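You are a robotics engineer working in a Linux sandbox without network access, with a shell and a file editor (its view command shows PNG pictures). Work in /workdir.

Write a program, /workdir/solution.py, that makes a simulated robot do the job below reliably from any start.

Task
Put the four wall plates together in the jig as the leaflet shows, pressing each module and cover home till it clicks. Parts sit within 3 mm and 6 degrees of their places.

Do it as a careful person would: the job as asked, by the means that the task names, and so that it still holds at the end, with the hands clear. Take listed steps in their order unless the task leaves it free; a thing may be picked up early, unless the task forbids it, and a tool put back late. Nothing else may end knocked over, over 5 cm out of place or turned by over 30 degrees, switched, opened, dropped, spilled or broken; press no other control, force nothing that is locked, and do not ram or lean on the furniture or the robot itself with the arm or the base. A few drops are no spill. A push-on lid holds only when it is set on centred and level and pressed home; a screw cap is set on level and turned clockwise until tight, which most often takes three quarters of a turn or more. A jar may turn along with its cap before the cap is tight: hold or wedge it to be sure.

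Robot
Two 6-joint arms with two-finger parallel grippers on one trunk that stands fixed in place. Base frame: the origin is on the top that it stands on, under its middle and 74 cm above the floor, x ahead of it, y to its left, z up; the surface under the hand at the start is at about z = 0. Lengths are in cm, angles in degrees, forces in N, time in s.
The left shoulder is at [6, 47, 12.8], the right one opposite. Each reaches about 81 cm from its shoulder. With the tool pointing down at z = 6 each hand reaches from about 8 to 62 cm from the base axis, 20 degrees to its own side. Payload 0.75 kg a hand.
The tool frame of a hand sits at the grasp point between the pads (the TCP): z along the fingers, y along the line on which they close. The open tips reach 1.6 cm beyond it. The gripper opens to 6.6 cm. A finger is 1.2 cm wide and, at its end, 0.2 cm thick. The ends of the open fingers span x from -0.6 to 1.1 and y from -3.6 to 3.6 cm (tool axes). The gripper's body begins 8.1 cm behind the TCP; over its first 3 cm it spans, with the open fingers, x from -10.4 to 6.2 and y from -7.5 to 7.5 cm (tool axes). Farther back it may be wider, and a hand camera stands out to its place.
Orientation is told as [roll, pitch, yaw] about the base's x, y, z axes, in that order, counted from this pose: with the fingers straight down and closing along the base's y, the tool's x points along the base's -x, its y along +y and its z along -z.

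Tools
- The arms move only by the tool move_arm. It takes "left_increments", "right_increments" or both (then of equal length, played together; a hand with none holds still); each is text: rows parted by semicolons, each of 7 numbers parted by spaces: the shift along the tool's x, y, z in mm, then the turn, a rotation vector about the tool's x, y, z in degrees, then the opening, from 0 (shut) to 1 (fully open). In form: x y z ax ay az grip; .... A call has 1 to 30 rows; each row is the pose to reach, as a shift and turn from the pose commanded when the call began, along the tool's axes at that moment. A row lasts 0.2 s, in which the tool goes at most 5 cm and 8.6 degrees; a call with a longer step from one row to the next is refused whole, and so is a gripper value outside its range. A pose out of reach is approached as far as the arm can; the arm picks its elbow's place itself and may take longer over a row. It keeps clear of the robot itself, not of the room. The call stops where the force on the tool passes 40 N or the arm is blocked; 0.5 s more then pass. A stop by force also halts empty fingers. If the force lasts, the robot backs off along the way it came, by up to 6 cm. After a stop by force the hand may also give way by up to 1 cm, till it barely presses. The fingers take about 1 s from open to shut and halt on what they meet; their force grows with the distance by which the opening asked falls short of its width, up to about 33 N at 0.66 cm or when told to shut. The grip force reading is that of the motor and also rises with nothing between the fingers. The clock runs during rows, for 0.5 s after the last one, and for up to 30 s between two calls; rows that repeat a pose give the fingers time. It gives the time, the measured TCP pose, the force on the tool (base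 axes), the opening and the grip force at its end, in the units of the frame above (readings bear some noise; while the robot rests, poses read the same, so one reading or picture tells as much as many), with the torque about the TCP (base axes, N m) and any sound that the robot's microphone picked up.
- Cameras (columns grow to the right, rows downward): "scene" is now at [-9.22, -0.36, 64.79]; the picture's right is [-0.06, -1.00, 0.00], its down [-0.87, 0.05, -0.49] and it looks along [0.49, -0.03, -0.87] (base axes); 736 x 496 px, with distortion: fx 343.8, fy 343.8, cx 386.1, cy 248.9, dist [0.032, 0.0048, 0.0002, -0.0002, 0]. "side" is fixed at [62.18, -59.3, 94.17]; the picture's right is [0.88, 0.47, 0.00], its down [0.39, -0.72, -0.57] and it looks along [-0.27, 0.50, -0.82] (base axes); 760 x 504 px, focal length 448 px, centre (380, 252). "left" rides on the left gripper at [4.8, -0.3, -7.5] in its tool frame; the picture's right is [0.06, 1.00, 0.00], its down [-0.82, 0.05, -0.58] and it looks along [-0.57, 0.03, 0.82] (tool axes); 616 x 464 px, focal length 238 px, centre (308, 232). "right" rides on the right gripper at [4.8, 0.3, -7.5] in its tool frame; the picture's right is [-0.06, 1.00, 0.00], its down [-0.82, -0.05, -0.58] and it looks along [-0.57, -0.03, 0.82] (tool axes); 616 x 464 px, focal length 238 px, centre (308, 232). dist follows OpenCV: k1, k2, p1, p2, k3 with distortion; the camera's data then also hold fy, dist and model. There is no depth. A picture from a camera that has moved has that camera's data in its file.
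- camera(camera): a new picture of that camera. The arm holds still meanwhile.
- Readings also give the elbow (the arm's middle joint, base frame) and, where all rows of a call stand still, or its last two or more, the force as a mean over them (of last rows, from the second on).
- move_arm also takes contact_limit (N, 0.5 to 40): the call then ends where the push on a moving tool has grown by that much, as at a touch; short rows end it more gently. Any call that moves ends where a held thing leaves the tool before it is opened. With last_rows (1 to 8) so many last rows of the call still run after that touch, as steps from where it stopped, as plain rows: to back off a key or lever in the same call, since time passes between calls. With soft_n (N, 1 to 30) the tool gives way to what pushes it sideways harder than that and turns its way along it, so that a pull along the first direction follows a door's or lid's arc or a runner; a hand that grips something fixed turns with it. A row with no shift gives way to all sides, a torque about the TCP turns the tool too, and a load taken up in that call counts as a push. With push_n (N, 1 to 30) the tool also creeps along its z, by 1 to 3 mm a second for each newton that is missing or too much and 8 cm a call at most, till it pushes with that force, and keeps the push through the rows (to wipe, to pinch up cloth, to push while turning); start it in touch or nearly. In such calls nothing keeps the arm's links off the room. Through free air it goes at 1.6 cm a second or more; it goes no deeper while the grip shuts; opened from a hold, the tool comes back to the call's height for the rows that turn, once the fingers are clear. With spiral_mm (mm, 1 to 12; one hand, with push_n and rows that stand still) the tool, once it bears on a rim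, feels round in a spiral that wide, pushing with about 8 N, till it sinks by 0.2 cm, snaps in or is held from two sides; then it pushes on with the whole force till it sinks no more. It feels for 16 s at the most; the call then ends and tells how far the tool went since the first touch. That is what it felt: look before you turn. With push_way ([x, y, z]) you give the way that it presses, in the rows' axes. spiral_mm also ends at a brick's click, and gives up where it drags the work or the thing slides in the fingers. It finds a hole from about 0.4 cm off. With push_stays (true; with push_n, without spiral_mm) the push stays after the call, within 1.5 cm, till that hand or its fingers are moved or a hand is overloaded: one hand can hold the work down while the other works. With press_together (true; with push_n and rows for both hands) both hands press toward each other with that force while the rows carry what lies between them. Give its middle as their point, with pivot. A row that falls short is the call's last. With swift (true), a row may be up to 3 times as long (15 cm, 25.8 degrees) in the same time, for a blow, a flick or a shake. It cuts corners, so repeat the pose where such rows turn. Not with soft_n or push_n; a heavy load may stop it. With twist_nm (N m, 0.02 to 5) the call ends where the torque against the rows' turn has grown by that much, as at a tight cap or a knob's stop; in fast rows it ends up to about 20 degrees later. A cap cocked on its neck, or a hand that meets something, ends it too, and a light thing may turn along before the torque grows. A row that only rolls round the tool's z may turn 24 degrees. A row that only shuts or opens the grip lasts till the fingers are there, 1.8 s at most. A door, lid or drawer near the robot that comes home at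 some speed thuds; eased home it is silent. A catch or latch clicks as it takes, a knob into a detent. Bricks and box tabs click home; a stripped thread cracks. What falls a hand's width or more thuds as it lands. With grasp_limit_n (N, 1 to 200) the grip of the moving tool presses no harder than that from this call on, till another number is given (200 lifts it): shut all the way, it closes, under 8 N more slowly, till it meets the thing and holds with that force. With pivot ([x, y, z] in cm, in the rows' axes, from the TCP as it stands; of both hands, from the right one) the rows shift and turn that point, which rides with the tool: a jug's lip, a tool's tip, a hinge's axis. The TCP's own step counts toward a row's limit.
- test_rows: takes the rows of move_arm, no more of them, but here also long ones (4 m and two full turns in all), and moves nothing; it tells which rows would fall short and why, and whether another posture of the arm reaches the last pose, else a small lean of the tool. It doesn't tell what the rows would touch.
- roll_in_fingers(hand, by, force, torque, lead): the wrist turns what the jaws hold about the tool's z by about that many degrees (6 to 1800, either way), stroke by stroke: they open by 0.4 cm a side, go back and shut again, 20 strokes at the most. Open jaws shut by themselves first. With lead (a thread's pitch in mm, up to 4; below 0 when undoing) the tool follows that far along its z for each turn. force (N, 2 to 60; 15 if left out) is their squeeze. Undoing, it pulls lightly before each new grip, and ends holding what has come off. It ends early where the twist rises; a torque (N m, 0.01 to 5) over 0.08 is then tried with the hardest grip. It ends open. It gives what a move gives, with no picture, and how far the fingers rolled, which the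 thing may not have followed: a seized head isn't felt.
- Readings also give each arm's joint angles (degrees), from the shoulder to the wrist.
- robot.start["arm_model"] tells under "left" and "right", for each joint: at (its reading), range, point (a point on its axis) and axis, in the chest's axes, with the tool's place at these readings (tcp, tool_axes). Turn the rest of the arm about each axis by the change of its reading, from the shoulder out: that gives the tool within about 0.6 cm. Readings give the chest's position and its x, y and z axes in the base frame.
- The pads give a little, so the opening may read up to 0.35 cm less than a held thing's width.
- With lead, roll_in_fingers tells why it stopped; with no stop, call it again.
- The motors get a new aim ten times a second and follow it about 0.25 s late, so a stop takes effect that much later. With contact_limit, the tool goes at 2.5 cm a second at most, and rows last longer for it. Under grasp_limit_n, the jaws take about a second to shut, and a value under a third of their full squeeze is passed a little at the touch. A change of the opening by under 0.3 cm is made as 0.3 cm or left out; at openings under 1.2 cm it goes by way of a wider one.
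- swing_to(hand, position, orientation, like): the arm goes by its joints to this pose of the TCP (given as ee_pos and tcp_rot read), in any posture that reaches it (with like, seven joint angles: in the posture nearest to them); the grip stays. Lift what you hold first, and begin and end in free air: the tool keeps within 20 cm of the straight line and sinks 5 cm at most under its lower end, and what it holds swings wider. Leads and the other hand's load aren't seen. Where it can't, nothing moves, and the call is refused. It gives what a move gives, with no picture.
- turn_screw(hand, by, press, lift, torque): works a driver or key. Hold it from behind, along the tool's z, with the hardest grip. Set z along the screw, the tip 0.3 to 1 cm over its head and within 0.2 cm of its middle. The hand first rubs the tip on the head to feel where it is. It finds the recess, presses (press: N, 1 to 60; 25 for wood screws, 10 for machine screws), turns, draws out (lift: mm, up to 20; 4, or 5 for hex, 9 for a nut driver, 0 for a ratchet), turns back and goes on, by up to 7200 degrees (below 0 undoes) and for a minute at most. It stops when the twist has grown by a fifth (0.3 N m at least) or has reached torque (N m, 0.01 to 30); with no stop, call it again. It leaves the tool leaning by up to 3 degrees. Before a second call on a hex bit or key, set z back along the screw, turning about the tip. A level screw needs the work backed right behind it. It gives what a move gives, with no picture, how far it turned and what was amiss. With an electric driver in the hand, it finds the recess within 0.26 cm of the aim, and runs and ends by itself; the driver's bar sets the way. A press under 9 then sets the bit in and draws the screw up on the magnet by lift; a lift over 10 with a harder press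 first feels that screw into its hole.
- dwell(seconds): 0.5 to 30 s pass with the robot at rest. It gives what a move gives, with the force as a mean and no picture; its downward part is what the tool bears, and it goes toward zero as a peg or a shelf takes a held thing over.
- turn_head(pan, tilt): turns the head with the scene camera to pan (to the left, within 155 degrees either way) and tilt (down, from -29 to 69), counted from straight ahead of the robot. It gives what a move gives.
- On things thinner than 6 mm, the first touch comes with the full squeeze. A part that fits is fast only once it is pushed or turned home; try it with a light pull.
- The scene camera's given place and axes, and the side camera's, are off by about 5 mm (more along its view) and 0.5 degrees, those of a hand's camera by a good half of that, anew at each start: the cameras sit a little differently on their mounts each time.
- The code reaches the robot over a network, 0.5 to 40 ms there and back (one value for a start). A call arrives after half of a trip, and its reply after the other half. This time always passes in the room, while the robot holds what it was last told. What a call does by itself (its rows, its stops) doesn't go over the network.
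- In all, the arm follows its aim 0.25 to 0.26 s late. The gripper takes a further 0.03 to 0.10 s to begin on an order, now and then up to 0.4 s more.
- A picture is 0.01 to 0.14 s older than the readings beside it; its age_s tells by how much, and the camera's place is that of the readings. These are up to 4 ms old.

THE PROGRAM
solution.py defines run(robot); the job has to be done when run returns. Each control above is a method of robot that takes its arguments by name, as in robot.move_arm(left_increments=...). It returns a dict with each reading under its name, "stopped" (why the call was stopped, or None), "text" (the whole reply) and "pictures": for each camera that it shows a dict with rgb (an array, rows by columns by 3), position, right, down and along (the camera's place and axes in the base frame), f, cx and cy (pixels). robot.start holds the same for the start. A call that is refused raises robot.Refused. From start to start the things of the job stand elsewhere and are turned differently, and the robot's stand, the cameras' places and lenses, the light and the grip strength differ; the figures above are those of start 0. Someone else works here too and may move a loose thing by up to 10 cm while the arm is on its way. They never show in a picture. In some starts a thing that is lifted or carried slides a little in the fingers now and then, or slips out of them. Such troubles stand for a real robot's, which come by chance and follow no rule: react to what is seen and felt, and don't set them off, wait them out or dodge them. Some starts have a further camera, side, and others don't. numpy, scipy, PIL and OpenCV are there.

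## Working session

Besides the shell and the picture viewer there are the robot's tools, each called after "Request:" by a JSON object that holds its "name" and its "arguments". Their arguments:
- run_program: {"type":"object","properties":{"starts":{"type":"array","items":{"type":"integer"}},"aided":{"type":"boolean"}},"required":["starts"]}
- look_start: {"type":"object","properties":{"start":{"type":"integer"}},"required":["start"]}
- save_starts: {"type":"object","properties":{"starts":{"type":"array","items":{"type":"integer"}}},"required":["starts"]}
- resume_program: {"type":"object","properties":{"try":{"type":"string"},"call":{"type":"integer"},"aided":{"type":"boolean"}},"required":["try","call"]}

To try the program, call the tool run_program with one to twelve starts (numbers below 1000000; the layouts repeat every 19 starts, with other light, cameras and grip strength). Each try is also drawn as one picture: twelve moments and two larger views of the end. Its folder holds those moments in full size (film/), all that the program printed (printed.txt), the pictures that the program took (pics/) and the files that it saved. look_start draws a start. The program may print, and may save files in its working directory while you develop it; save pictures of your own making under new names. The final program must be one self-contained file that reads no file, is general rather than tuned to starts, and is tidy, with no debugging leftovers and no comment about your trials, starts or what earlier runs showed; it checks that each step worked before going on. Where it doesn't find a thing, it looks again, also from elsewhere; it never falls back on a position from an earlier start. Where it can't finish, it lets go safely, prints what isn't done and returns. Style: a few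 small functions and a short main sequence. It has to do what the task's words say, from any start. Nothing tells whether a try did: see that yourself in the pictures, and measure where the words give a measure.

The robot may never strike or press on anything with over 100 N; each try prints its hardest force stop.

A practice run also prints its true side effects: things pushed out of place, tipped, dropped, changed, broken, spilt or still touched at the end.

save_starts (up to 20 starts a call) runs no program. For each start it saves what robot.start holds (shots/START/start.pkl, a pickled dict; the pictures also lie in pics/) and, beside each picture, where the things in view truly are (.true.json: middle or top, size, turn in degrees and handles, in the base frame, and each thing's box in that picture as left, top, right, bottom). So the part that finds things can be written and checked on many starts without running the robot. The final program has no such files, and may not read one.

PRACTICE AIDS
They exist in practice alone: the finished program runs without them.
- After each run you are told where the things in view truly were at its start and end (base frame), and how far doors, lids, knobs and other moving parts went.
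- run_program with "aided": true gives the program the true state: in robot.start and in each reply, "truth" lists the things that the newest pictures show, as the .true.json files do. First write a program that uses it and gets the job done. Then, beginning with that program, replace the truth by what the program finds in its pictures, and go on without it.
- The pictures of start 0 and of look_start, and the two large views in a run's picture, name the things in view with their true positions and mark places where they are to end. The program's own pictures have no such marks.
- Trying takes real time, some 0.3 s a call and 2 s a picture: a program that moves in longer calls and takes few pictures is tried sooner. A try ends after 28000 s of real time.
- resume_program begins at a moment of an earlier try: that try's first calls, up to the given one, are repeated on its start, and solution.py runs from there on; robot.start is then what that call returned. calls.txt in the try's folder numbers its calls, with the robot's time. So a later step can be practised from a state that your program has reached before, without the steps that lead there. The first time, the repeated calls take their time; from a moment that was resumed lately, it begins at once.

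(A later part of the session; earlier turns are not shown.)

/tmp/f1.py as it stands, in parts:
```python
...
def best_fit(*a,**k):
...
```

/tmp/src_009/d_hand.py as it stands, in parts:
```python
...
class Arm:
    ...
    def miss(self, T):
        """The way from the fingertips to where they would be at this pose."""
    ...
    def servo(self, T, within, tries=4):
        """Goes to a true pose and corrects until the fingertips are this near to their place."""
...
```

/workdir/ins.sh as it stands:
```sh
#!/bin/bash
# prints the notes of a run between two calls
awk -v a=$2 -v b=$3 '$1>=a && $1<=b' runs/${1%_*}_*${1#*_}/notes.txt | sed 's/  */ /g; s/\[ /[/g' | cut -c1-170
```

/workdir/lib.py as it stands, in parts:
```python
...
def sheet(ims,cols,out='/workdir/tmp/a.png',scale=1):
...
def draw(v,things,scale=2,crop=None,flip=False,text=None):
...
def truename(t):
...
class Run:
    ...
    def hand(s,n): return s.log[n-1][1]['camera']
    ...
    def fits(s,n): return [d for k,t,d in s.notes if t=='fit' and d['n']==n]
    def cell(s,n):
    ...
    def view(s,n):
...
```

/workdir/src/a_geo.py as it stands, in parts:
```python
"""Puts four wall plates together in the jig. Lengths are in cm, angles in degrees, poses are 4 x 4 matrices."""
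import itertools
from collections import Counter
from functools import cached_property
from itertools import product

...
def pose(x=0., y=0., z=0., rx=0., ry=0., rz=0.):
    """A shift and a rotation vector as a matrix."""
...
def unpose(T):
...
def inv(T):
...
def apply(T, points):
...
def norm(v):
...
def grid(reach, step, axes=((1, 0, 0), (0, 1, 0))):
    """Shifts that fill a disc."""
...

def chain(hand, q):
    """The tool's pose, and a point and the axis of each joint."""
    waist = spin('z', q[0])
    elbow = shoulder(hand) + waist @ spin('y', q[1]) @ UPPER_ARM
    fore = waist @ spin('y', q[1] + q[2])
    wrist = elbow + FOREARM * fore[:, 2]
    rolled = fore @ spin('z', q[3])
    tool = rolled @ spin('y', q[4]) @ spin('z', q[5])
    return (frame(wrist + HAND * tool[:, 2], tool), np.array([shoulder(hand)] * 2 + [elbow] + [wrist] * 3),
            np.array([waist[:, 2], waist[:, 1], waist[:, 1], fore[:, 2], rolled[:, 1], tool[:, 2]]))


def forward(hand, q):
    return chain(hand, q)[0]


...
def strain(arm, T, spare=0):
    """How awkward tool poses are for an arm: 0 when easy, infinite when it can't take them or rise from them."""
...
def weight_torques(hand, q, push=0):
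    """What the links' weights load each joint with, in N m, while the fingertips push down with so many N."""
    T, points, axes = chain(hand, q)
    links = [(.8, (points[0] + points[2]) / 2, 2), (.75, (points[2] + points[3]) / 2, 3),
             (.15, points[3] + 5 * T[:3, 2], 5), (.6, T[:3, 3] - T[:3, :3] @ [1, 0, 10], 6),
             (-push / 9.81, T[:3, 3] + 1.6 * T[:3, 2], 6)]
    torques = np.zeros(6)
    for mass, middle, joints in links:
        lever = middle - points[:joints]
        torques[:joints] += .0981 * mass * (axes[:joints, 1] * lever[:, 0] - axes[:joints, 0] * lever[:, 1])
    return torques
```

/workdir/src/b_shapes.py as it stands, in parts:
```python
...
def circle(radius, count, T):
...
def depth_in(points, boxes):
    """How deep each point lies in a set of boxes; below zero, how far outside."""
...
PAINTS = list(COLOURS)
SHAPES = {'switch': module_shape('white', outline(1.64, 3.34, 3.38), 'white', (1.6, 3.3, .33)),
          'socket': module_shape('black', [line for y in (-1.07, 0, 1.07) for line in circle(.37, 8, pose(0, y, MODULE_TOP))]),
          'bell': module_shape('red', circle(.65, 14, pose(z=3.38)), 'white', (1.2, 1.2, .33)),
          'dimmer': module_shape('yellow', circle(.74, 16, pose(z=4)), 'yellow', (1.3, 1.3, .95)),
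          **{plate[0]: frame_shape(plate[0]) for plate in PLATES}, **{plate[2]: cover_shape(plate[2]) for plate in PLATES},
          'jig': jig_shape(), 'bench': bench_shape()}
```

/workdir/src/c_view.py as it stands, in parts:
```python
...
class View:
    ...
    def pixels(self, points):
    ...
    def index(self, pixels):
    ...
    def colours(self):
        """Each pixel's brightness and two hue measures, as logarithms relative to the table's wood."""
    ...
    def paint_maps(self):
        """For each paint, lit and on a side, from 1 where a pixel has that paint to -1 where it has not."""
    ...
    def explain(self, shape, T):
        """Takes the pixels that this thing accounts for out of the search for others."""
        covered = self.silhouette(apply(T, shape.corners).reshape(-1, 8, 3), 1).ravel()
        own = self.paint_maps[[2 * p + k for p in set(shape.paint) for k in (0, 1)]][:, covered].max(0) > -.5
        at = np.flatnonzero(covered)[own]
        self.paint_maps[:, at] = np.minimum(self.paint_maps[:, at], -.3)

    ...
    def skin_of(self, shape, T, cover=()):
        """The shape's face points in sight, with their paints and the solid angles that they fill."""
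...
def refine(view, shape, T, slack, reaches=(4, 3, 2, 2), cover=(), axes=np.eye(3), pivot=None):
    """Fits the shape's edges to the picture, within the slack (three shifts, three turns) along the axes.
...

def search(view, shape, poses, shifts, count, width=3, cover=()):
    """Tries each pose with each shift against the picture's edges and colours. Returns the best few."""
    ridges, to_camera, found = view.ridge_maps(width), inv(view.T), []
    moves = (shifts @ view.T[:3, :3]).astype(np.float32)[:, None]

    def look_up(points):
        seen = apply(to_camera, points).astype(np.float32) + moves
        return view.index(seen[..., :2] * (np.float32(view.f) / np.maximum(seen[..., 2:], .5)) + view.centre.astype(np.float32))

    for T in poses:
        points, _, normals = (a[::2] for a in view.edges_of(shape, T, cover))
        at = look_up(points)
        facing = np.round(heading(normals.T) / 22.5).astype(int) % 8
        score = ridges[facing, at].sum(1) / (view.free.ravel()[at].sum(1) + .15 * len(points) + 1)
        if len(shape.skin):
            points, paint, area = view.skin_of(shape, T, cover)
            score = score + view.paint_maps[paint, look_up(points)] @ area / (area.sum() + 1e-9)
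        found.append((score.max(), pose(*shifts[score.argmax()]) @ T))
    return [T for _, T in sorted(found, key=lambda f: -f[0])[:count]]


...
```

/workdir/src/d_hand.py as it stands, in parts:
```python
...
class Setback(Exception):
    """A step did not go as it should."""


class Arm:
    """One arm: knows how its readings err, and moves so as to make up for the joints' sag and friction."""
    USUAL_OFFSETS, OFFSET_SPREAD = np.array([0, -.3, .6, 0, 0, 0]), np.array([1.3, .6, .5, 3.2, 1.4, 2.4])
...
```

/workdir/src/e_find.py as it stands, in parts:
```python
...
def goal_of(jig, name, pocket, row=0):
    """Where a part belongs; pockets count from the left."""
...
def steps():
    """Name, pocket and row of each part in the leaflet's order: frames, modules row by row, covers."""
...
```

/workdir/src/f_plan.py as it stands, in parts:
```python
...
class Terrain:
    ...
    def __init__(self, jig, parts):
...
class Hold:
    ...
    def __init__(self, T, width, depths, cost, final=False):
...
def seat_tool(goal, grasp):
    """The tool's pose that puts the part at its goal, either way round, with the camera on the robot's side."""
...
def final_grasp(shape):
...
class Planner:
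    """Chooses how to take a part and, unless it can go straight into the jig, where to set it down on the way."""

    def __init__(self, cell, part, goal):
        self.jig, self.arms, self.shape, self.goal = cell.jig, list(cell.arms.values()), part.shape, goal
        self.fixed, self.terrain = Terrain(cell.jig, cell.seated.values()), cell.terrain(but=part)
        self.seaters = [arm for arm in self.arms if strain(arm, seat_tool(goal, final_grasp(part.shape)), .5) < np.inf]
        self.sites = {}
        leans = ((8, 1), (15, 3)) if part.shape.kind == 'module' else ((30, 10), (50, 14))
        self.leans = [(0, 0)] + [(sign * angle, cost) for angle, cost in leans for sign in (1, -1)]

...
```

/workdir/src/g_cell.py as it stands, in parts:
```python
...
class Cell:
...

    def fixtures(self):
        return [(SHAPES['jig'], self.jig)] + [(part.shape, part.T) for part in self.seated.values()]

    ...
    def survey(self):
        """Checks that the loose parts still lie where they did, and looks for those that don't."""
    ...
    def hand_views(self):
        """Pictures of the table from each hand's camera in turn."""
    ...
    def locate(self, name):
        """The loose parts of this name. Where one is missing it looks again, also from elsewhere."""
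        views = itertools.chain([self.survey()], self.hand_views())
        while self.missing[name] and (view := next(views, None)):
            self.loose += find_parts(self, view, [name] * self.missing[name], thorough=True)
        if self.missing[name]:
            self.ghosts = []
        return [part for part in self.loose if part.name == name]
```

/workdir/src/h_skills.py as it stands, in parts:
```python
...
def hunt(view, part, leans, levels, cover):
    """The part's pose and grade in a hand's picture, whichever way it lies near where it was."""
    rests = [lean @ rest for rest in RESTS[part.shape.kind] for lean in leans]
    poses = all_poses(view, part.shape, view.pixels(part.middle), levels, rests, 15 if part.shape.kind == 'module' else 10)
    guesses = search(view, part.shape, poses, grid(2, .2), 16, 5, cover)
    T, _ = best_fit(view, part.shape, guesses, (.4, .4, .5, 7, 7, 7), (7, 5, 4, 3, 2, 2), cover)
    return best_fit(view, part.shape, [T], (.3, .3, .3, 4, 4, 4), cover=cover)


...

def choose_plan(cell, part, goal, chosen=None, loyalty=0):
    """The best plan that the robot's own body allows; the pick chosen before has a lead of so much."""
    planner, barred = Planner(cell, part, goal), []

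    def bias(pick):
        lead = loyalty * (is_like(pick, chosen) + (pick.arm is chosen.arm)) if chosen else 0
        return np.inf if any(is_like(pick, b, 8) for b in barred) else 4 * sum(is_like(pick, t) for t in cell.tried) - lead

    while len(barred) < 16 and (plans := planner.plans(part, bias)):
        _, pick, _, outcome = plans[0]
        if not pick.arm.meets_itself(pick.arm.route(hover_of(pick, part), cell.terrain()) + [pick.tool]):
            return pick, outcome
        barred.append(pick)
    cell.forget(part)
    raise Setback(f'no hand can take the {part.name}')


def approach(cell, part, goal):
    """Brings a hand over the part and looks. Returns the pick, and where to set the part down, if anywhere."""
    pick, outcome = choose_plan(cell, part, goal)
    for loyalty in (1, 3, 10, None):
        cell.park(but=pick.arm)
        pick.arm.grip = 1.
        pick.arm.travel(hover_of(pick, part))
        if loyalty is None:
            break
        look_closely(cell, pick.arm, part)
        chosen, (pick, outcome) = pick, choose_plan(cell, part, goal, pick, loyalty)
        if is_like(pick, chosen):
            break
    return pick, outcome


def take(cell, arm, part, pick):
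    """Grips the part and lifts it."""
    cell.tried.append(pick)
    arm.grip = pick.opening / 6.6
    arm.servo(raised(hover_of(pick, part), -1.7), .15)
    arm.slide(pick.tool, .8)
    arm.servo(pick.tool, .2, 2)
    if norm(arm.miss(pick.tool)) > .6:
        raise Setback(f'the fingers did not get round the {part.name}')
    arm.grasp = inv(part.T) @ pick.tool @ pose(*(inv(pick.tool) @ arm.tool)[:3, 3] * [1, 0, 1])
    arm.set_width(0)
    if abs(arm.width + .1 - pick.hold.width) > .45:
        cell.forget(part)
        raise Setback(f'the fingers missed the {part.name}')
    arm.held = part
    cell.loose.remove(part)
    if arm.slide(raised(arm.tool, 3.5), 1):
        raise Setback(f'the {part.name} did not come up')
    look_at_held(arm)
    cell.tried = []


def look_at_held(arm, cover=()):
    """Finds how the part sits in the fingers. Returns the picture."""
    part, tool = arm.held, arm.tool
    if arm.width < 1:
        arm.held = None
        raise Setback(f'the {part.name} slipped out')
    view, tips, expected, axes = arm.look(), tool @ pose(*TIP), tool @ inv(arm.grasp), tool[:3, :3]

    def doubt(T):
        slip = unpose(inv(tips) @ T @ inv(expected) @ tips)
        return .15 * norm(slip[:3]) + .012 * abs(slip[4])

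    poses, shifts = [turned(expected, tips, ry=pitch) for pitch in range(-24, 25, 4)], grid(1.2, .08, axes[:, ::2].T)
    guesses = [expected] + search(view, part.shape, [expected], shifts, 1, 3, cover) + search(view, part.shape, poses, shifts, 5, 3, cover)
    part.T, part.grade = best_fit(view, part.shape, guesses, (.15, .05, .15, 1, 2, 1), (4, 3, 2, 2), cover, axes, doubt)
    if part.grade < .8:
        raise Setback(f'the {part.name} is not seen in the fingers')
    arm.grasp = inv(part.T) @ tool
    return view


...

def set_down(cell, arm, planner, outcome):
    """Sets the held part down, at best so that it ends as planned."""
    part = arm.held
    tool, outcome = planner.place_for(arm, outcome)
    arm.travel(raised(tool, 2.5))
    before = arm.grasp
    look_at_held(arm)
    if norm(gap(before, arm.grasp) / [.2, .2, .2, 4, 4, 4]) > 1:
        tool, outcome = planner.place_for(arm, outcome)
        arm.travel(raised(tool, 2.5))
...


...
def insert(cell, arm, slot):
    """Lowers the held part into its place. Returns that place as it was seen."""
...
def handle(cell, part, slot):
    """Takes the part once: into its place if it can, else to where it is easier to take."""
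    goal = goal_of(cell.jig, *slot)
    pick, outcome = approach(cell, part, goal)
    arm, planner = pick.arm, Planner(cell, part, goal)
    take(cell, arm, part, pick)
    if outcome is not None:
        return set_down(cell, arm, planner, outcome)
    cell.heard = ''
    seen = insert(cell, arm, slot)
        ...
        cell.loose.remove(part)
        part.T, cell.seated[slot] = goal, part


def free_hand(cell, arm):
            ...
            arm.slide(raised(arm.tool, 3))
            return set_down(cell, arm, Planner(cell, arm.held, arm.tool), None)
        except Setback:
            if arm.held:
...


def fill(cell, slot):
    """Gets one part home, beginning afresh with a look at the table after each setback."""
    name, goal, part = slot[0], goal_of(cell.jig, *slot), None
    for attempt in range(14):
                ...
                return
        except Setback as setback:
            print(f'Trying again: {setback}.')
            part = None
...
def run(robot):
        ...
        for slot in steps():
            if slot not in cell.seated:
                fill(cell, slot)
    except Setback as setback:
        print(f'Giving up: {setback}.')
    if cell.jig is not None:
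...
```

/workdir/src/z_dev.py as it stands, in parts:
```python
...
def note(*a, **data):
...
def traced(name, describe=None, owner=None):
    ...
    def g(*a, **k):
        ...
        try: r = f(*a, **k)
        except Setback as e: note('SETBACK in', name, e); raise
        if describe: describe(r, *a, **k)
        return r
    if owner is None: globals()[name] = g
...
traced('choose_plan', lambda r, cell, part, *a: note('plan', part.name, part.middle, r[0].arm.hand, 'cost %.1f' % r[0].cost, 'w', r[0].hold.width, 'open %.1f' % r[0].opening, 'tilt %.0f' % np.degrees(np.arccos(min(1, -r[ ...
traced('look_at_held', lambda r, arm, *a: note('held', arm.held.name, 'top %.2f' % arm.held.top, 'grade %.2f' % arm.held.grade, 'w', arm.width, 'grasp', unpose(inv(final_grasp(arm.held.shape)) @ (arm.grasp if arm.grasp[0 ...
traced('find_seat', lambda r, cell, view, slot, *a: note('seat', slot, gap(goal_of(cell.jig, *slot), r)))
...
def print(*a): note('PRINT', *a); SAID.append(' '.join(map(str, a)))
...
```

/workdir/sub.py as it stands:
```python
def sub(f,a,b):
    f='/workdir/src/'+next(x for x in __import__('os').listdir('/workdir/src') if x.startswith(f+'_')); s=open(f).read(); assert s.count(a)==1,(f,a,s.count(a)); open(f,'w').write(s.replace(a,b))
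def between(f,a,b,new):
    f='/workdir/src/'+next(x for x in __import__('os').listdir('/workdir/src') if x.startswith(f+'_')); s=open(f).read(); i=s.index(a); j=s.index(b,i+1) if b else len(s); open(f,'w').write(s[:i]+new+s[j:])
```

View /workdir/tmp/a.png

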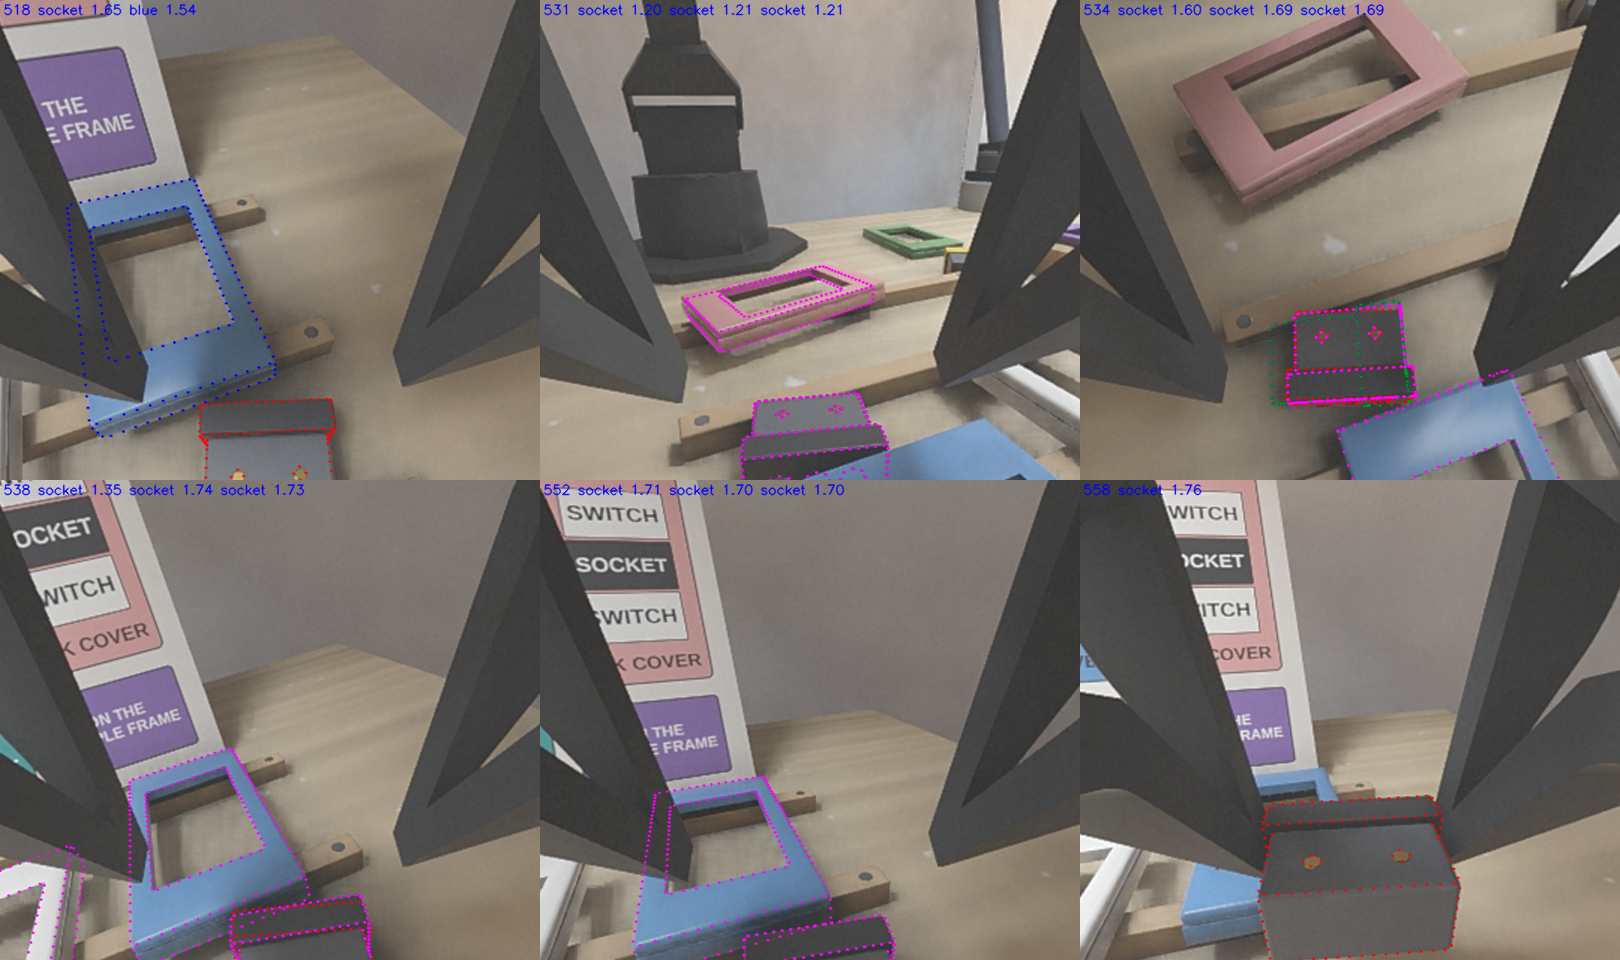

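View /workdir/tmp/b.png

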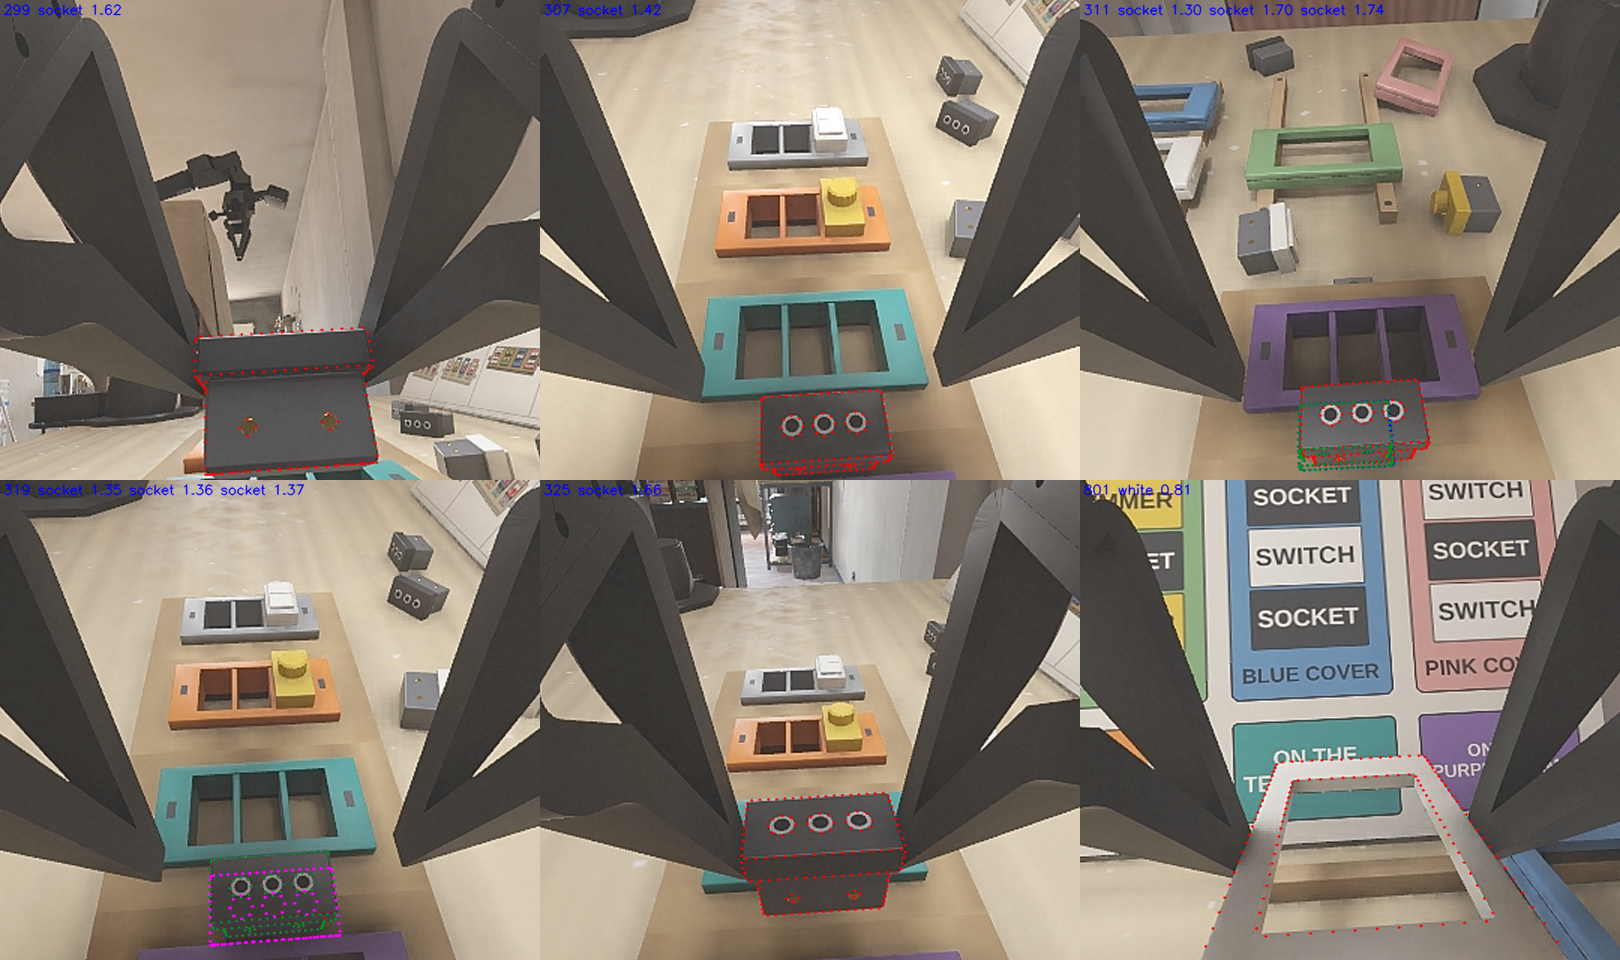

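```bash
cd /workdir && cat > /tmp/g2.py <<'E'
import sys; sys.path.insert(0,'/workdir')
from lib import *
def detail(run,n):
    R=Run(run); v=R.view(n); c=R.cell(n)
    for f in R.fits(n):
        if f['name'] not in SHAPES: continue
        sh=SHAPES[f['name']]; cover=c.fixtures() if f['T'][2,3]<4 else ()
        pts,paint,area=v.skin_of(sh,f['T'],cover); idx=v.index(v.pixels(pts)); C=v.colours.reshape(-1,3)[idx]
        print(run,n,f['name'],'grade %.2f'%f['grade'],'edges %.2f'%refine(v,sh,f['T'],[.01]*6,(2,),cover)[1],unpose(f['T']), 'area %.4f'%area.sum())
        for p in set(paint): print('    ',PAINTS[p//2],p%2,np.median(C[paint==p],0),'match %.2f'%np.mean(v.paint_maps[p,idx[paint==p]]), 'share %.2f'%(area[paint==p].sum()/area.sum()))
for a in sys.argv[1:]:
    r,n=a.split(':'); detail(r,int(n))
E
python3 /tmp/g2.py 010_1907:307 010_1907:311 010_1907:319 010_1907:801 010_1914:218 010_1907:645 010_1918:606 010_1907:478
```

```text
010_1907 307 socket grade 1.42 edges 0.72 [ 30.65 -15.2    2.32  -0.05  -1.48  89.96] area 0.0633
     black 0 [-1.15 -0.03 -0.12] match 0.98 share 0.87
     black 1 [-1.17  0.06 -0.16] match 0.68 share 0.08
     body 1 [-1.25  0.04 -0.13] match 0.54 share 0.05
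010_1907 311 socket grade 1.30 edges 0.84 [ 30.55 -15.25   2.23   0.48  -1.46  90.49] area 0.0652
     black 0 [-0.68 -0.07 -0.16] match 0.99 share 0.81
     black 1 [-0.75 -0.02 -0.06] match 0.92 share 0.09
     body 1 [-0.72 -0.01 -0.06] match 0.68 share 0.10
010_1907 311 socket grade 1.70 edges 0.72 [  31.21  -15.77    2.62 -126.17  127.57   -1.17] area 0.0211
     body 0 [-0.6  -0.07 -0.16] match 0.99 share 0.99
     body 1 [-0.66 -0.05 -0.12] match 0.98 share 0.01
010_1907 311 socket grade 1.74 edges 0.75 [  31.22  -15.8     2.53 -126.1   127.47   -1.6 ] area 0.0206
     body 0 [-0.6  -0.07 -0.16] match 0.99 share 1.00
010_1907 319 socket grade 1.35 edges 0.69 [ 30.58 -15.17   2.36   1.01  -1.26  90.53] area 0.0655
     black 0 [-1.04 -0.04 -0.12] match 0.98 share 0.82
     black 1 [-1.24  0.04 -0.17] match 0.73 share 0.09
     body 1 [-1.31  0.03 -0.15] match 0.50 share 0.09
010_1907 319 socket grade 1.36 edges 0.70 [ 30.58 -15.17   2.39   1.33  -1.52  90.29] area 0.0657
     black 0 [-1.04 -0.04 -0.12] match 0.98 share 0.82
     black 1 [-1.24  0.04 -0.17] match 0.74 share 0.09
     body 1 [-1.3   0.03 -0.15] match 0.50 share 0.09
010_1907 319 socket grade 1.37 edges 0.70 [ 30.58 -15.16   2.39   1.4   -1.59  90.28] area 0.0657
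     black 0 [-1.04 -0.04 -0.12] match 0.98 share 0.82
     black 1 [-1.24  0.04 -0.17] match 0.74 share 0.09
     body 1 [-1.3   0.03 -0.15] match 0.50 share 0.09
010_1907 319 socket grade 1.50 edges 0.62 [ 30.53 -15.23   2.35  10.58  -9.42  89.75] area 0.0577
     black 0 [-1.21 -0.03 -0.12] match 0.88 share 1.00
010_1907 319 socket grade 1.49 edges 0.62 [ 30.53 -15.23   2.34  10.6   -9.44  89.76] area 0.0576
     black 0 [-1.21 -0.03 -0.12] match 0.88 share 1.00
010_1907 801 white grade 0.81 edges 0.68 [ 46.46 -35.64   4.69  -0.05   0.02   0.18] area 0.4054
     white 0 [ 0.15 -0.03 -0.08] match 0.58 share 0.75
     white 1 [-0.03 -0.   -0.02] match -0.10 share 0.25
010_1914 218 switch grade 0.88 edges 0.82 [ 32.33   6.11   1.72  -6.93   0.22 179.77] area 0.1331
     white 0 [-0.2  -0.01 -0.04] match 0.17 share 0.81
     white 1 [-0.11  0.01 -0.01] match -0.62 share 0.15
     body 1 [-0.84 -0.01 -0.04] match 0.92 share 0.04
010_1907 645 switch grade 0.91 edges 0.84 [28.15  6.43  1.72 -0.36  1.32  0.08] area 0.1282
     white 0 [-0.3  -0.01 -0.04] match 0.16 share 0.75
     white 1 [-0.11  0.   -0.01] match -0.36 share 0.20
     body 1 [-0.78 -0.05 -0.07] match 0.96 share 0.05
010_1918 606 dimmer grade 0.98 edges 0.79 [ 27.92  -2.58   1.76   0.66  -0.74 179.86] area 0.1299
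     yellow 0 [-0.98  0.1   0.24] match 0.15 share 0.71
     yellow 1 [-0.87  0.19  0.39] match 0.53 share 0.23
     body 1 [-1.2   0.2  -0.05] match -0.79 share 0.06
010_1907 478 socket grade 1.05 edges 0.55 [30.65 -2.09  1.57 -0.58 -0.05  0.16] area 0.1137
     black 0 [-1.31 -0.04 -0.12] match 0.79 share 0.75
     black 1 [-1.27  0.14 -0.05] match -0.04 share 0.15
     body 1 [-1.23  0.27  0.02] match -0.88 share 0.10
```

```bash
cd /workdir && cp -r src src_010 && cat /tmp/s10.py /tmp/l1.py && python3 - <<'E'
from sub import *
sub('c',"""        own = self.paint_maps[[2 * p + k for p in set(shape.paint) for k in (0, 1)]][:, covered].max(0) > -.5
        at = np.flatnonzero(covered)[own]
""","""        maps = self.paint_maps[:, covered]
        own = maps[[2 * p + k for p in set(shape.paint) for k in (0, 1)]].max(0)
        at = np.flatnonzero(covered)[own > np.maximum(-.5, maps.max(0) - .5)]
""")
sub('c',"def search(view, shape, poses, shifts, count, width=3, cover=()):","def search(view, shape, poses, shifts, count, width=3, cover=(), doubt=lambda T: 0):")
sub('c',"""        found.append((score.max(), pose(*shifts[score.argmax()]) @ T))
""","""        best = pose(*shifts[score.argmax()]) @ T
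        found.append((score.max() - doubt(best), best))
""")
sub('h',"""    guesses = search(view, part.shape, poses, grid(2, .2), 16, 5, cover)
    T, _ = best_fit(view, part.shape, guesses, (.4, .4, .5, 7, 7, 7), (7, 5, 4, 3, 2, 2), cover)
    return best_fit(view, part.shape, [T], (.3, .3, .3, 4, 4, 4), cover=cover)
""","""
    def sunk(T):
        return 5 * sum(np.mean(depth_in(apply(inv(F) @ T, part.shape.skin), shape.boxes) > .25) for shape, F in cover)

    guesses = [part.T] + search(view, part.shape, poses, grid(2, .2), 16, 5, cover, sunk)
    T, _ = best_fit(view, part.shape, guesses, (.4, .4, .5, 7, 7, 7), (7, 5, 4, 3, 2, 2), cover, doubt=sunk)
    T, grade = best_fit(view, part.shape, [T], (.3, .3, .3, 4, 4, 4), cover=cover)
    return T, grade - sunk(T)
""")
sub('h',"if part.grade < .8:","if part.grade < .45:")
sub('h',"""    arm.servo(pick.tool, .2, 2)
    if norm(arm.miss(pick.tool)) > .6:""","""    if norm(arm.miss(pick.tool)) < .8:
        arm.servo(pick.tool, .2, 2)
    if norm(arm.miss(pick.tool)) > .6:""")
E
python3 /tmp/g2.py 010_1907:307 | head -3
```

```text
import sys; sys.path.insert(0,'/workdir')
from lib import *
for r in sys.argv[1:]:
    R=recal(Run(r)); n=min(k for k in R.files if k>38 and R.hand(k)=='scene'); c=R.cell(n); c.loose=[]; c.park=lambda but=None:None; t=time.time(); c.survey(); t=time.time()-t; errs=[]
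    D=[]
    for tr in R.log[n-1][2]['truth']:
        q=[p for p in c.loose if p.name==truename(tr)]
        if not q: errs.append((truename(tr),'missing')); continue
        p=min(q,key=lambda p:norm(p.middle-tr['centre'])); T=truepose(tr); a=min(norm(gap(p.T,T@U)[3:]) for U in(np.eye(4),HALF_TURN)); d=p.middle-tr['centre']; D.append(d)
        if norm(d)>1.2 or a>15 or abs(d[2])>.5: errs.append((p.name,d.round(1),round(a)))
    print(r,len(c.loose),'%.1fs'%t,np.median(D,0),'low',[(p.name,round(float(p.grade),2)) for p in sorted(c.loose,key=lambda p:p.grade)[:3]],errs)
import sys; sys.path.insert(0,'/workdir')
from lib import *
import lib,re
h0=hunt; H=[]
def hunt2(*a):
    t=time.time(); r=h0(*a); H.append('%.2f(%.0fs)'%(r[1],time.time()-t)); return r
lib.hunt=hunt2
r0=refit; G=[]
def refit2(*a):
    r=r0(*a); G.append(r[1]); return r
lib.refit=refit2
out=[]
for r in sys.argv[2:]:
    R=recal(Run(r)); fresh=False
    for i,(n,t,d) in enumerate(R.notes):
        if t.startswith('survey'): fresh=True
        if t.startswith('plan'): name=t.split()[1]
        if fresh and (t.startswith('done look_closely') or 'SETBACK in look_closely' in t):
            fresh=False; c=R.cell(n); arm=c.arms[R.hand(n)]; f=R.fits(n)[0]
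            part=min([p for p in c.loose if p.name==name],key=lambda p:norm(p.middle-apply(arm.tool,TIP))); c.loose=[part]; H.clear(); G.clear()
            tr=R.log[n-1][2]['truth']
            try: look_closely(c,arm,part)
            except Setback as e: print(r,n,e,G,H); continue
            T=[x for x in tr if truename(x)==name and norm(np.array(x['centre'])-part.middle)<2.5]
            dz=part.middle[2]-T[0]['centre'][2] if T else np.nan
            out.append((part.shape.kind,G[0],dz))
            if H or abs(dz)>.25: print(r,n,name,'%.2f'%G[0],H,'dz %.2f'%dz,'tilt %.0f'%np.degrees(np.arccos(part.T[2,2])),T[0]['tilt'] if T else None)
for k in('frame','module','cover'):
    A=np.array([o[1:] for o in out if o[0]==k]); print(k,np.percentile(A[:,0],[0,10,50]),np.nanmean(A[:,1]),np.nanstd(A[:,1]))
010_1907 307 socket grade 1.42 edges 0.72 [ 30.65 -15.2    2.32  -0.05  -1.48  89.96] area 0.0633
     black 0 [-1.15 -0.03 -0.12] match 0.98 share 0.87
     black 1 [-1.17  0.06 -0.16] match 0.68 share 0.08
```

```bash
cd /workdir && python3 - <<'E'
from sub import *
sub('g',"""    def fixtures(self):""","""    def goal_for(self, name):
        \"\"\"Where the next part of this name belongs.\"\"\"
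        return goal_of(self.jig, *next(slot for slot in steps() if slot[0] == name and slot not in self.seated))

    def fixtures(self):""")
sub('f',"""    def __init__(self, cell, part, goal):
        self.jig, self.arms, self.shape, self.goal = cell.jig, list(cell.arms.values()), part.shape, goal
""","""    def __init__(self, cell, part):
        self.jig, self.arms, self.shape, self.goal = cell.jig, list(cell.arms.values()), part.shape, cell.goal_for(part.name)
""")
sub('f',"""        self.seaters = [arm for arm in self.arms if strain(arm, seat_tool(goal, final_grasp(part.shape)), .5) < np.inf]
""","""        seat = seat_tool(self.goal, final_grasp(part.shape))
        self.seaters = [arm for arm in self.arms if strain(arm, seat, .5) < np.inf] or self.arms
""")
sub('h',"def choose_plan(cell, part, goal, chosen=None, loyalty=0):","def choose_plan(cell, part, chosen=None, loyalty=0):")
sub('h',"planner, barred = Planner(cell, part, goal), []","planner, barred = Planner(cell, part), []")
sub('h',"def approach(cell, part, goal):","def approach(cell, part):")
sub('h',"pick, outcome = choose_plan(cell, part, goal)\n","pick, outcome = choose_plan(cell, part)\n")
sub('h',"choose_plan(cell, part, goal, pick, loyalty)","choose_plan(cell, part, pick, loyalty)")
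sub('h',"""def set_down(cell, arm, planner, outcome):
    \"\"\"Sets the held part down, at best so that it ends as planned.\"\"\"
    part = arm.held
""","""def set_down(cell, arm, outcome=None):
    \"\"\"Sets the held part down, at best so that it ends as planned.\"\"\"
    part, planner = arm.held, Planner(cell, arm.held)
""")
sub('h',"""    goal = goal_of(cell.jig, *slot)
    pick, outcome = approach(cell, part, goal)
    arm, planner = pick.arm, Planner(cell, part, goal)
    take(cell, arm, part, pick)
    if outcome is not None:
        return set_down(cell, arm, planner, outcome)
""","""    pick, outcome = approach(cell, part)
    arm = pick.arm
    take(cell, arm, part, pick)
    if outcome is not None:
        return set_down(cell, arm, outcome)
""")
sub('h',"part.T, cell.seated[slot] = goal, part","part.T, cell.seated[slot] = goal_of(cell.jig, *slot), part")
sub('h',"""            return set_down(cell, arm, Planner(cell, arm.held, arm.tool), None)
        except Setback:""","""            return set_down(cell, arm)
        except TROUBLES:""")
sub('h',"""        except Setback as setback:
            print(f'Trying again: {setback}.')""","""        except TROUBLES as trouble:
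            print(f'Trying again: {trouble}.')""")
sub('h',"""        except Setback as setback:
            print(f'The hands are not clear yet: {setback}.')""","""        except TROUBLES as trouble:
            print(f'The hands are not clear yet: {trouble}.')""")
sub('h',"""            if slot not in cell.seated:
                fill(cell, slot)
    except Setback as setback:
        print(f'Giving up: {setback}.')""","""            fill(cell, slot)
    except TROUBLES as trouble:
        print(f'Giving up: {trouble}.')""")
sub('d','''    """A step did not go as it should."""
''','''    """A step did not go as it should."""


TROUBLES = Setback, ValueError, IndexError, cv2.error       # the latter come of pictures that make no sense
''')
sub('g',"views = itertools.chain([self.survey()], self.hand_views())","views = chain([self.survey()], self.hand_views())")
sub('a',"import itertools\n","")
sub('a',"from itertools import product","from itertools import chain, product")
sub('a',"def chain(hand, q):","def linkage(hand, q):")
sub('a',"return chain(hand, q)[0]","return linkage(hand, q)[0]")
sub('a',"T, points, axes = chain(hand, q)","T, points, axes = linkage(hand, q)")
sub('z',"""        except Setback as e: note('SETBACK in', name, e); raise
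""","""        except Setback as e: note('SETBACK in', name, e); raise
        except Exception as e: note('ERROR in', name, traceback.format_exc()); raise
""")
E
grep -n "chain" src/*; sed -i 's/recal(Run(r))/(recal(Run(r)) if r<"010" else Run(r))/' /tmp/s10.py /tmp/l1.py; ls runs | cut -c1-20 | tr '\n' ' '; (python3 /tmp/s10.py $(ls runs | grep ^010 | head -6 | sed 's/start//') & python3 /tmp/s10.py $(ls runs | grep ^010 | tail -6| sed 's/start//'); wait)
```

```text
src/a_geo.py:4:from itertools import chain, product
src/g_cell.py:152:        views = chain([self.survey()], self.hand_views())
002_start0 003_start0 004_start0 004_start15 004_start16 005_start1901 005_start1902 005_start1903 005_start1904 005_start1905 005_start1906 005_start1907 005_start1908 005_start1909 005_start1910 006_start1901 006_start1902 007_start1901 007_start1902 008_start1901 008_start1903 008_start1904 008_start1905 009_start1901 009_start1902 009_start1904 009_start1906 009_start1907 009_start1908 009_start1909 009_start1910 010_start1901 010_start1906 010_start1907 010_start1909 010_start1911 010_start1912 010_start1913 010_start1914 010_start1915 010_start1916 010_start1917 010_start1918 010_1913 20 4.5s [-0.04  0.39 -0.03] low [('socket', 1.33), ('dimmer', 1.39), ('bell', 1.42)] []
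010_1914 19 4.8s [-0.17 -0.32 -0.05] low [('dimmer', 1.32), ('bell', 1.43), ('dimmer', 1.46)] [('switch', array([-8.3,  4.7, -0. ]), 28), ('blue', array([ 0.1, -0.6, -0.5]), 2)]
010_1915 20 4.3s [-0.3  -0.19 -0.05] low [('dimmer', 1.44), ('dimmer', 1.45), ('switch', 1.54)] []
010_1916 20 4.6s [ 0.18 -0.6  -0.05] low [('dimmer', 1.3), ('dimmer', 1.3), ('bell', 1.45)] [('blue', array([ 0.8, -1. ,  0.1]), 2)]
010_1917 20 4.6s [ 1.18  0.5  -0.05] low [('bell', 1.24), ('dimmer', 1.42), ('dimmer', 1.43)] [('bell', array([ 1.3,  0.6, -0. ]), 3), ('switch', array([ 1.2,  0.5, -0. ]), 3), ('white', array([ 1.8,  0.5, -0.4]), 2), ('dimmer', array([ 1.4,  0.5, -0. ]), 6), ('socket', array([ 1.2,  0.6, -0.1]), 3), ('dimmer', array([ 1.5,  0.4, -0. ]), 2), ('green', array([ 1.6,  0.5, -0.2]), 4), ('switch', array([ 1.3,  0.3, -0. ]), 2), ('blue', array([1.3, 1. , 0.2]), 3)]
010_1918 20 4.6s [ 0.18 -0.67 -0.02] low [('dimmer', 1.42), ('pink', 1.42), ('bell', 1.6)] [('green', array([ 0.1, -0.7, -0.5]), 1)]
010_1901 20 4.9s [ 0.25  0.29 -0.05] low [('bell', 1.31), ('dimmer', 1.33), ('switch', 1.5)] []
010_1906 20 4.8s [ 0.07  0.09 -0.05] low [('white', 1.37), ('switch', 1.5), ('dimmer', 1.52)] [('green', array([ 0.2, -0.2, -0.5]), 1)]
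010_1907 20 4.9s [ 0.46  0.35 -0.05] low [('dimmer', 1.1), ('bell', 1.14), ('switch', 1.44)] []
010_1909 20 4.6s [ 0.72  0.11 -0.01] low [('bell', 1.54), ('dimmer', 1.57), ('orange', 1.62)] []
010_1911 20 4.8s [-0.19  0.18 -0.05] low [('dimmer', 1.35), ('dimmer', 1.45), ('switch', 1.54)] []
010_1912 20 4.7s [ 0.07 -0.02 -0.05] low [('dimmer', 1.26), ('dimmer', 1.36), ('socket', 1.42)] []
```

```bash
cd /workdir && grep survey runs/010_start1914/notes.txt | head -12; cat > /tmp/v1.py <<'E'
import sys; sys.path.insert(0,'/workdir')
from lib import *
R=Run(sys.argv[1]); n=int(sys.argv[2]) if len(sys.argv)>2 else min(k for k in R.files if k>38 and R.hand(k)=='scene')
c=R.cell(n); c.loose=[]; c.park=lambda but=None:None; v=c.survey()
print(n,c.missing,[(t['name'],t['centre']) for t in R.log[n-1][2].get('truth',[]) if truename(t) in c.missing])
im=draw(v,[(p.shape,p.T) for p in c.loose],2); im[cv2.resize(v.free,None,fx=2,fy=2)==0]//=2
sheet([im],1)
E
python3 /tmp/v1.py 010_1914
```

```text
39 survey 19 loose 0 seated t 46.0
62 survey 18 loose 1 seated t 80.3
89 survey 17 loose 2 seated t 122.9
127 survey 16 loose 3 seated t 177.6
168 survey 15 loose 4 seated t 237.6
227 survey 14 loose 5 seated t 336.4
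290 survey 13 loose 6 seated t 444.0
363 survey 12 loose 7 seated t 571.3
416 survey 11 loose 8 seated t 661.0
465 survey 10 loose 9 seated t 734.5
526 survey 9 loose 10 seated t 841.2
39 Counter({'switch': 1}) [('white switch module', [49.0, -22.8, 1.1]), ('white switch module', [40.9, -17.9, 1.1]), ('white switch module', [21.9, 25.1, 1.1])]
```

View /workdir/tmp/a.png

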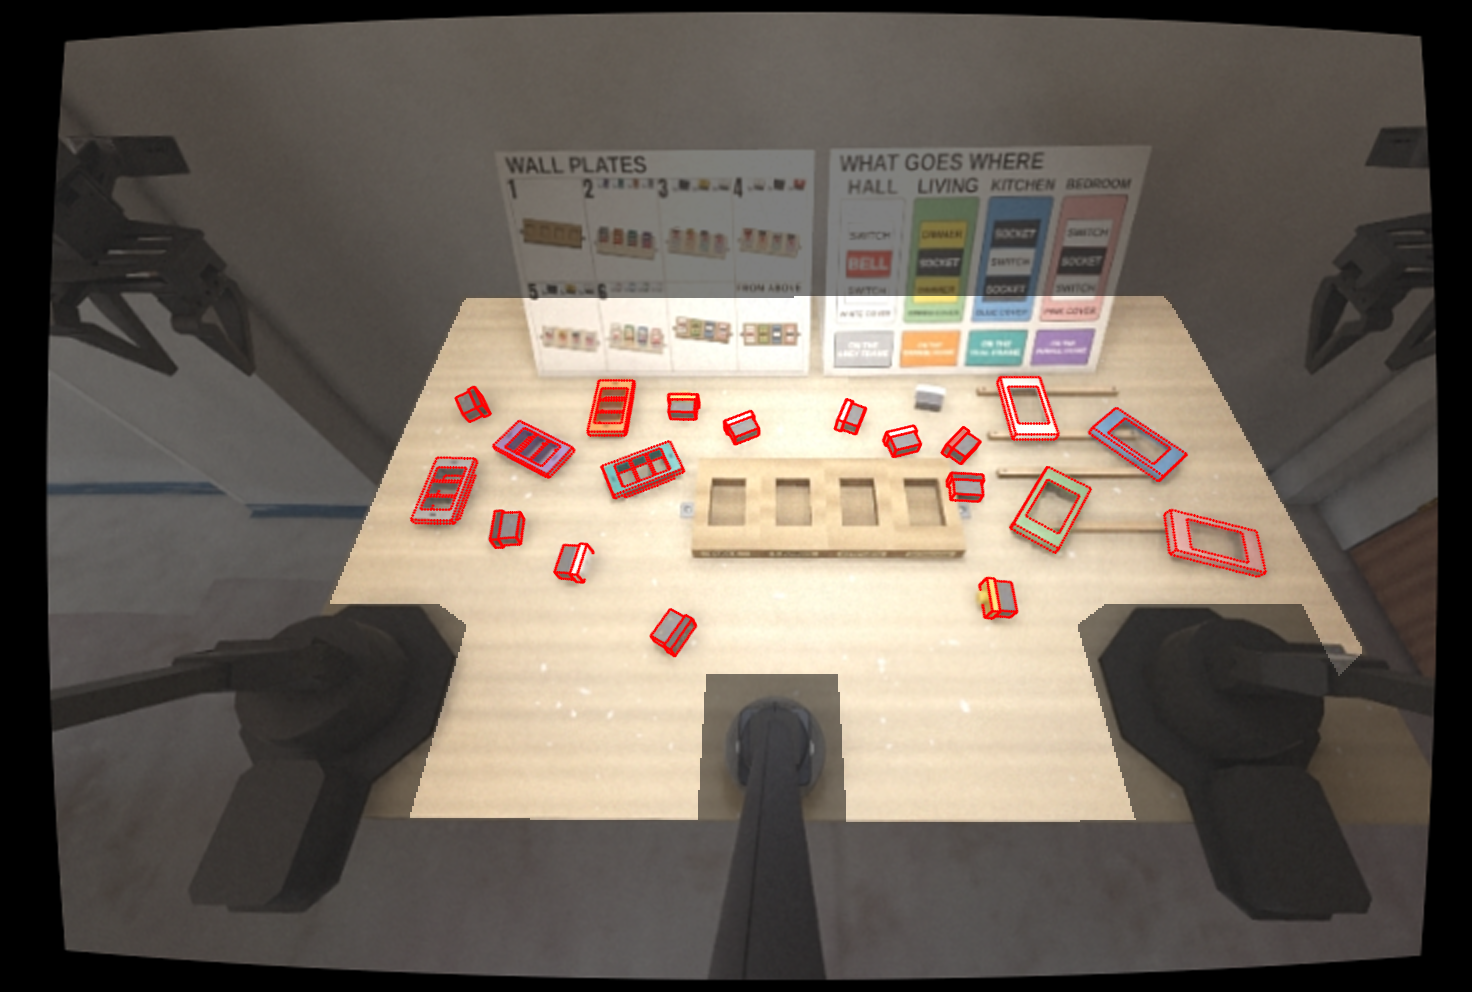

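```bash
cd /workdir && ./ins.sh 010_1914 168 200 | grep -v slide; cat > /tmp/v2.py <<'E'
import sys; sys.path.insert(0,'/workdir')
from lib import *
R=Run('010_1914'); ims=[]
for n in [k for k in R.files if 168<=k<=192][:7]:
    v=R.view(n); c=R.cell(n); P=np.array([48.8,-23.1,1.1]); u=v.pixels(P); print(n,R.hand(n),u)
    M=(127+127*v.paint_maps[2*PAINTS.index('white')].reshape(v.free.shape)).astype(np.uint8); B=(127+127*v.paint_maps[2*PAINTS.index('body')].reshape(v.free.shape)).astype(np.uint8)
    im=v.rgb.copy(); cv2.circle(im,tuple(u.astype(int)),20,(255,0,0),1)
    ims+=[im[:464,:616] if R.hand(n)!='scene' else im[:464,60:676],np.dstack([M,B,B])[:464,-616:] if R.hand(n)!='scene' else np.dstack([M,B,B])[:464,60:676]]
sheet(ims[:2]+ims[-6:],4,scale=.8)
E
python3 /tmp/v2.py
```

```text
168 survey 15 loose 4 seated t 237.6
169 travel left to [21.65 12. 16.4 ] miss [-0.16 0.15 -0.11]
171 travel left to [27.65 38. 16.4 ] miss [0.07 0.21 -0.01]
173 plan switch [43.2 4.67 1.05] left cost 1.3 w 4.18 open 5.4 tilt 10 [28. 18.37 0. 0. 0. 165. ] ()
175 travel left to [43.99 5.06 4.76] miss [-0.01 -0.01 -0.03]
176 done look_closely 
177 plan switch [43.23 4.7 1.06] left cost 0.3 w 4.18 open 5.4 tilt 10 [28. 18.37 0. 0. 0. 165. ] ()
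177 done approach 
181 width 0.0 -> 4.1
183 held switch top 5.72 grade 1.81 w 4.1 grasp [0.94 -0.01 0.62 -0.48 -75.46 0.32]
183 done take 
185 travel left to [26.98 18.64 4.94] miss [0.12 0. -0.09]
186 held switch top 6.31 grade 1.71 w 4.1 grasp [0.92 -0.02 0.63 -0.75 -75.67 0.32]
189 width 5.4 -> 5.4
190 done set_down 
191 plan switch [28. 18.37 1.69] left cost 0.0 w 4.18 open 5.4 tilt 0 final ()
192 travel left to [28. 18.37 5.88] miss [0.02 -0.16 0.06]
193 done look_closely 
194 plan switch [28.38 18.25 1.65] left cost -1.0 w 4.18 open 5.4 tilt 0 final ()
196 travel left to [28.38 18.25 5.85] miss [-0.01 0.12 -0.07]
197 done look_closely 
198 plan switch [28.46 18.25 1.61] left cost -3.0 w 4.18 open 5.4 tilt 0 final ()
200 travel left to [28.46 18.25 5.81] miss [0.07 -0.12 0.07]
168 scene [464.47 198.25]
170 left [ 69.46 294.41]
172 left [-147.05  261.54]
176 left [-443.83 -104.12]
183 left [-595.45 -175.77]
186 left [17367.83   -92.61]
```

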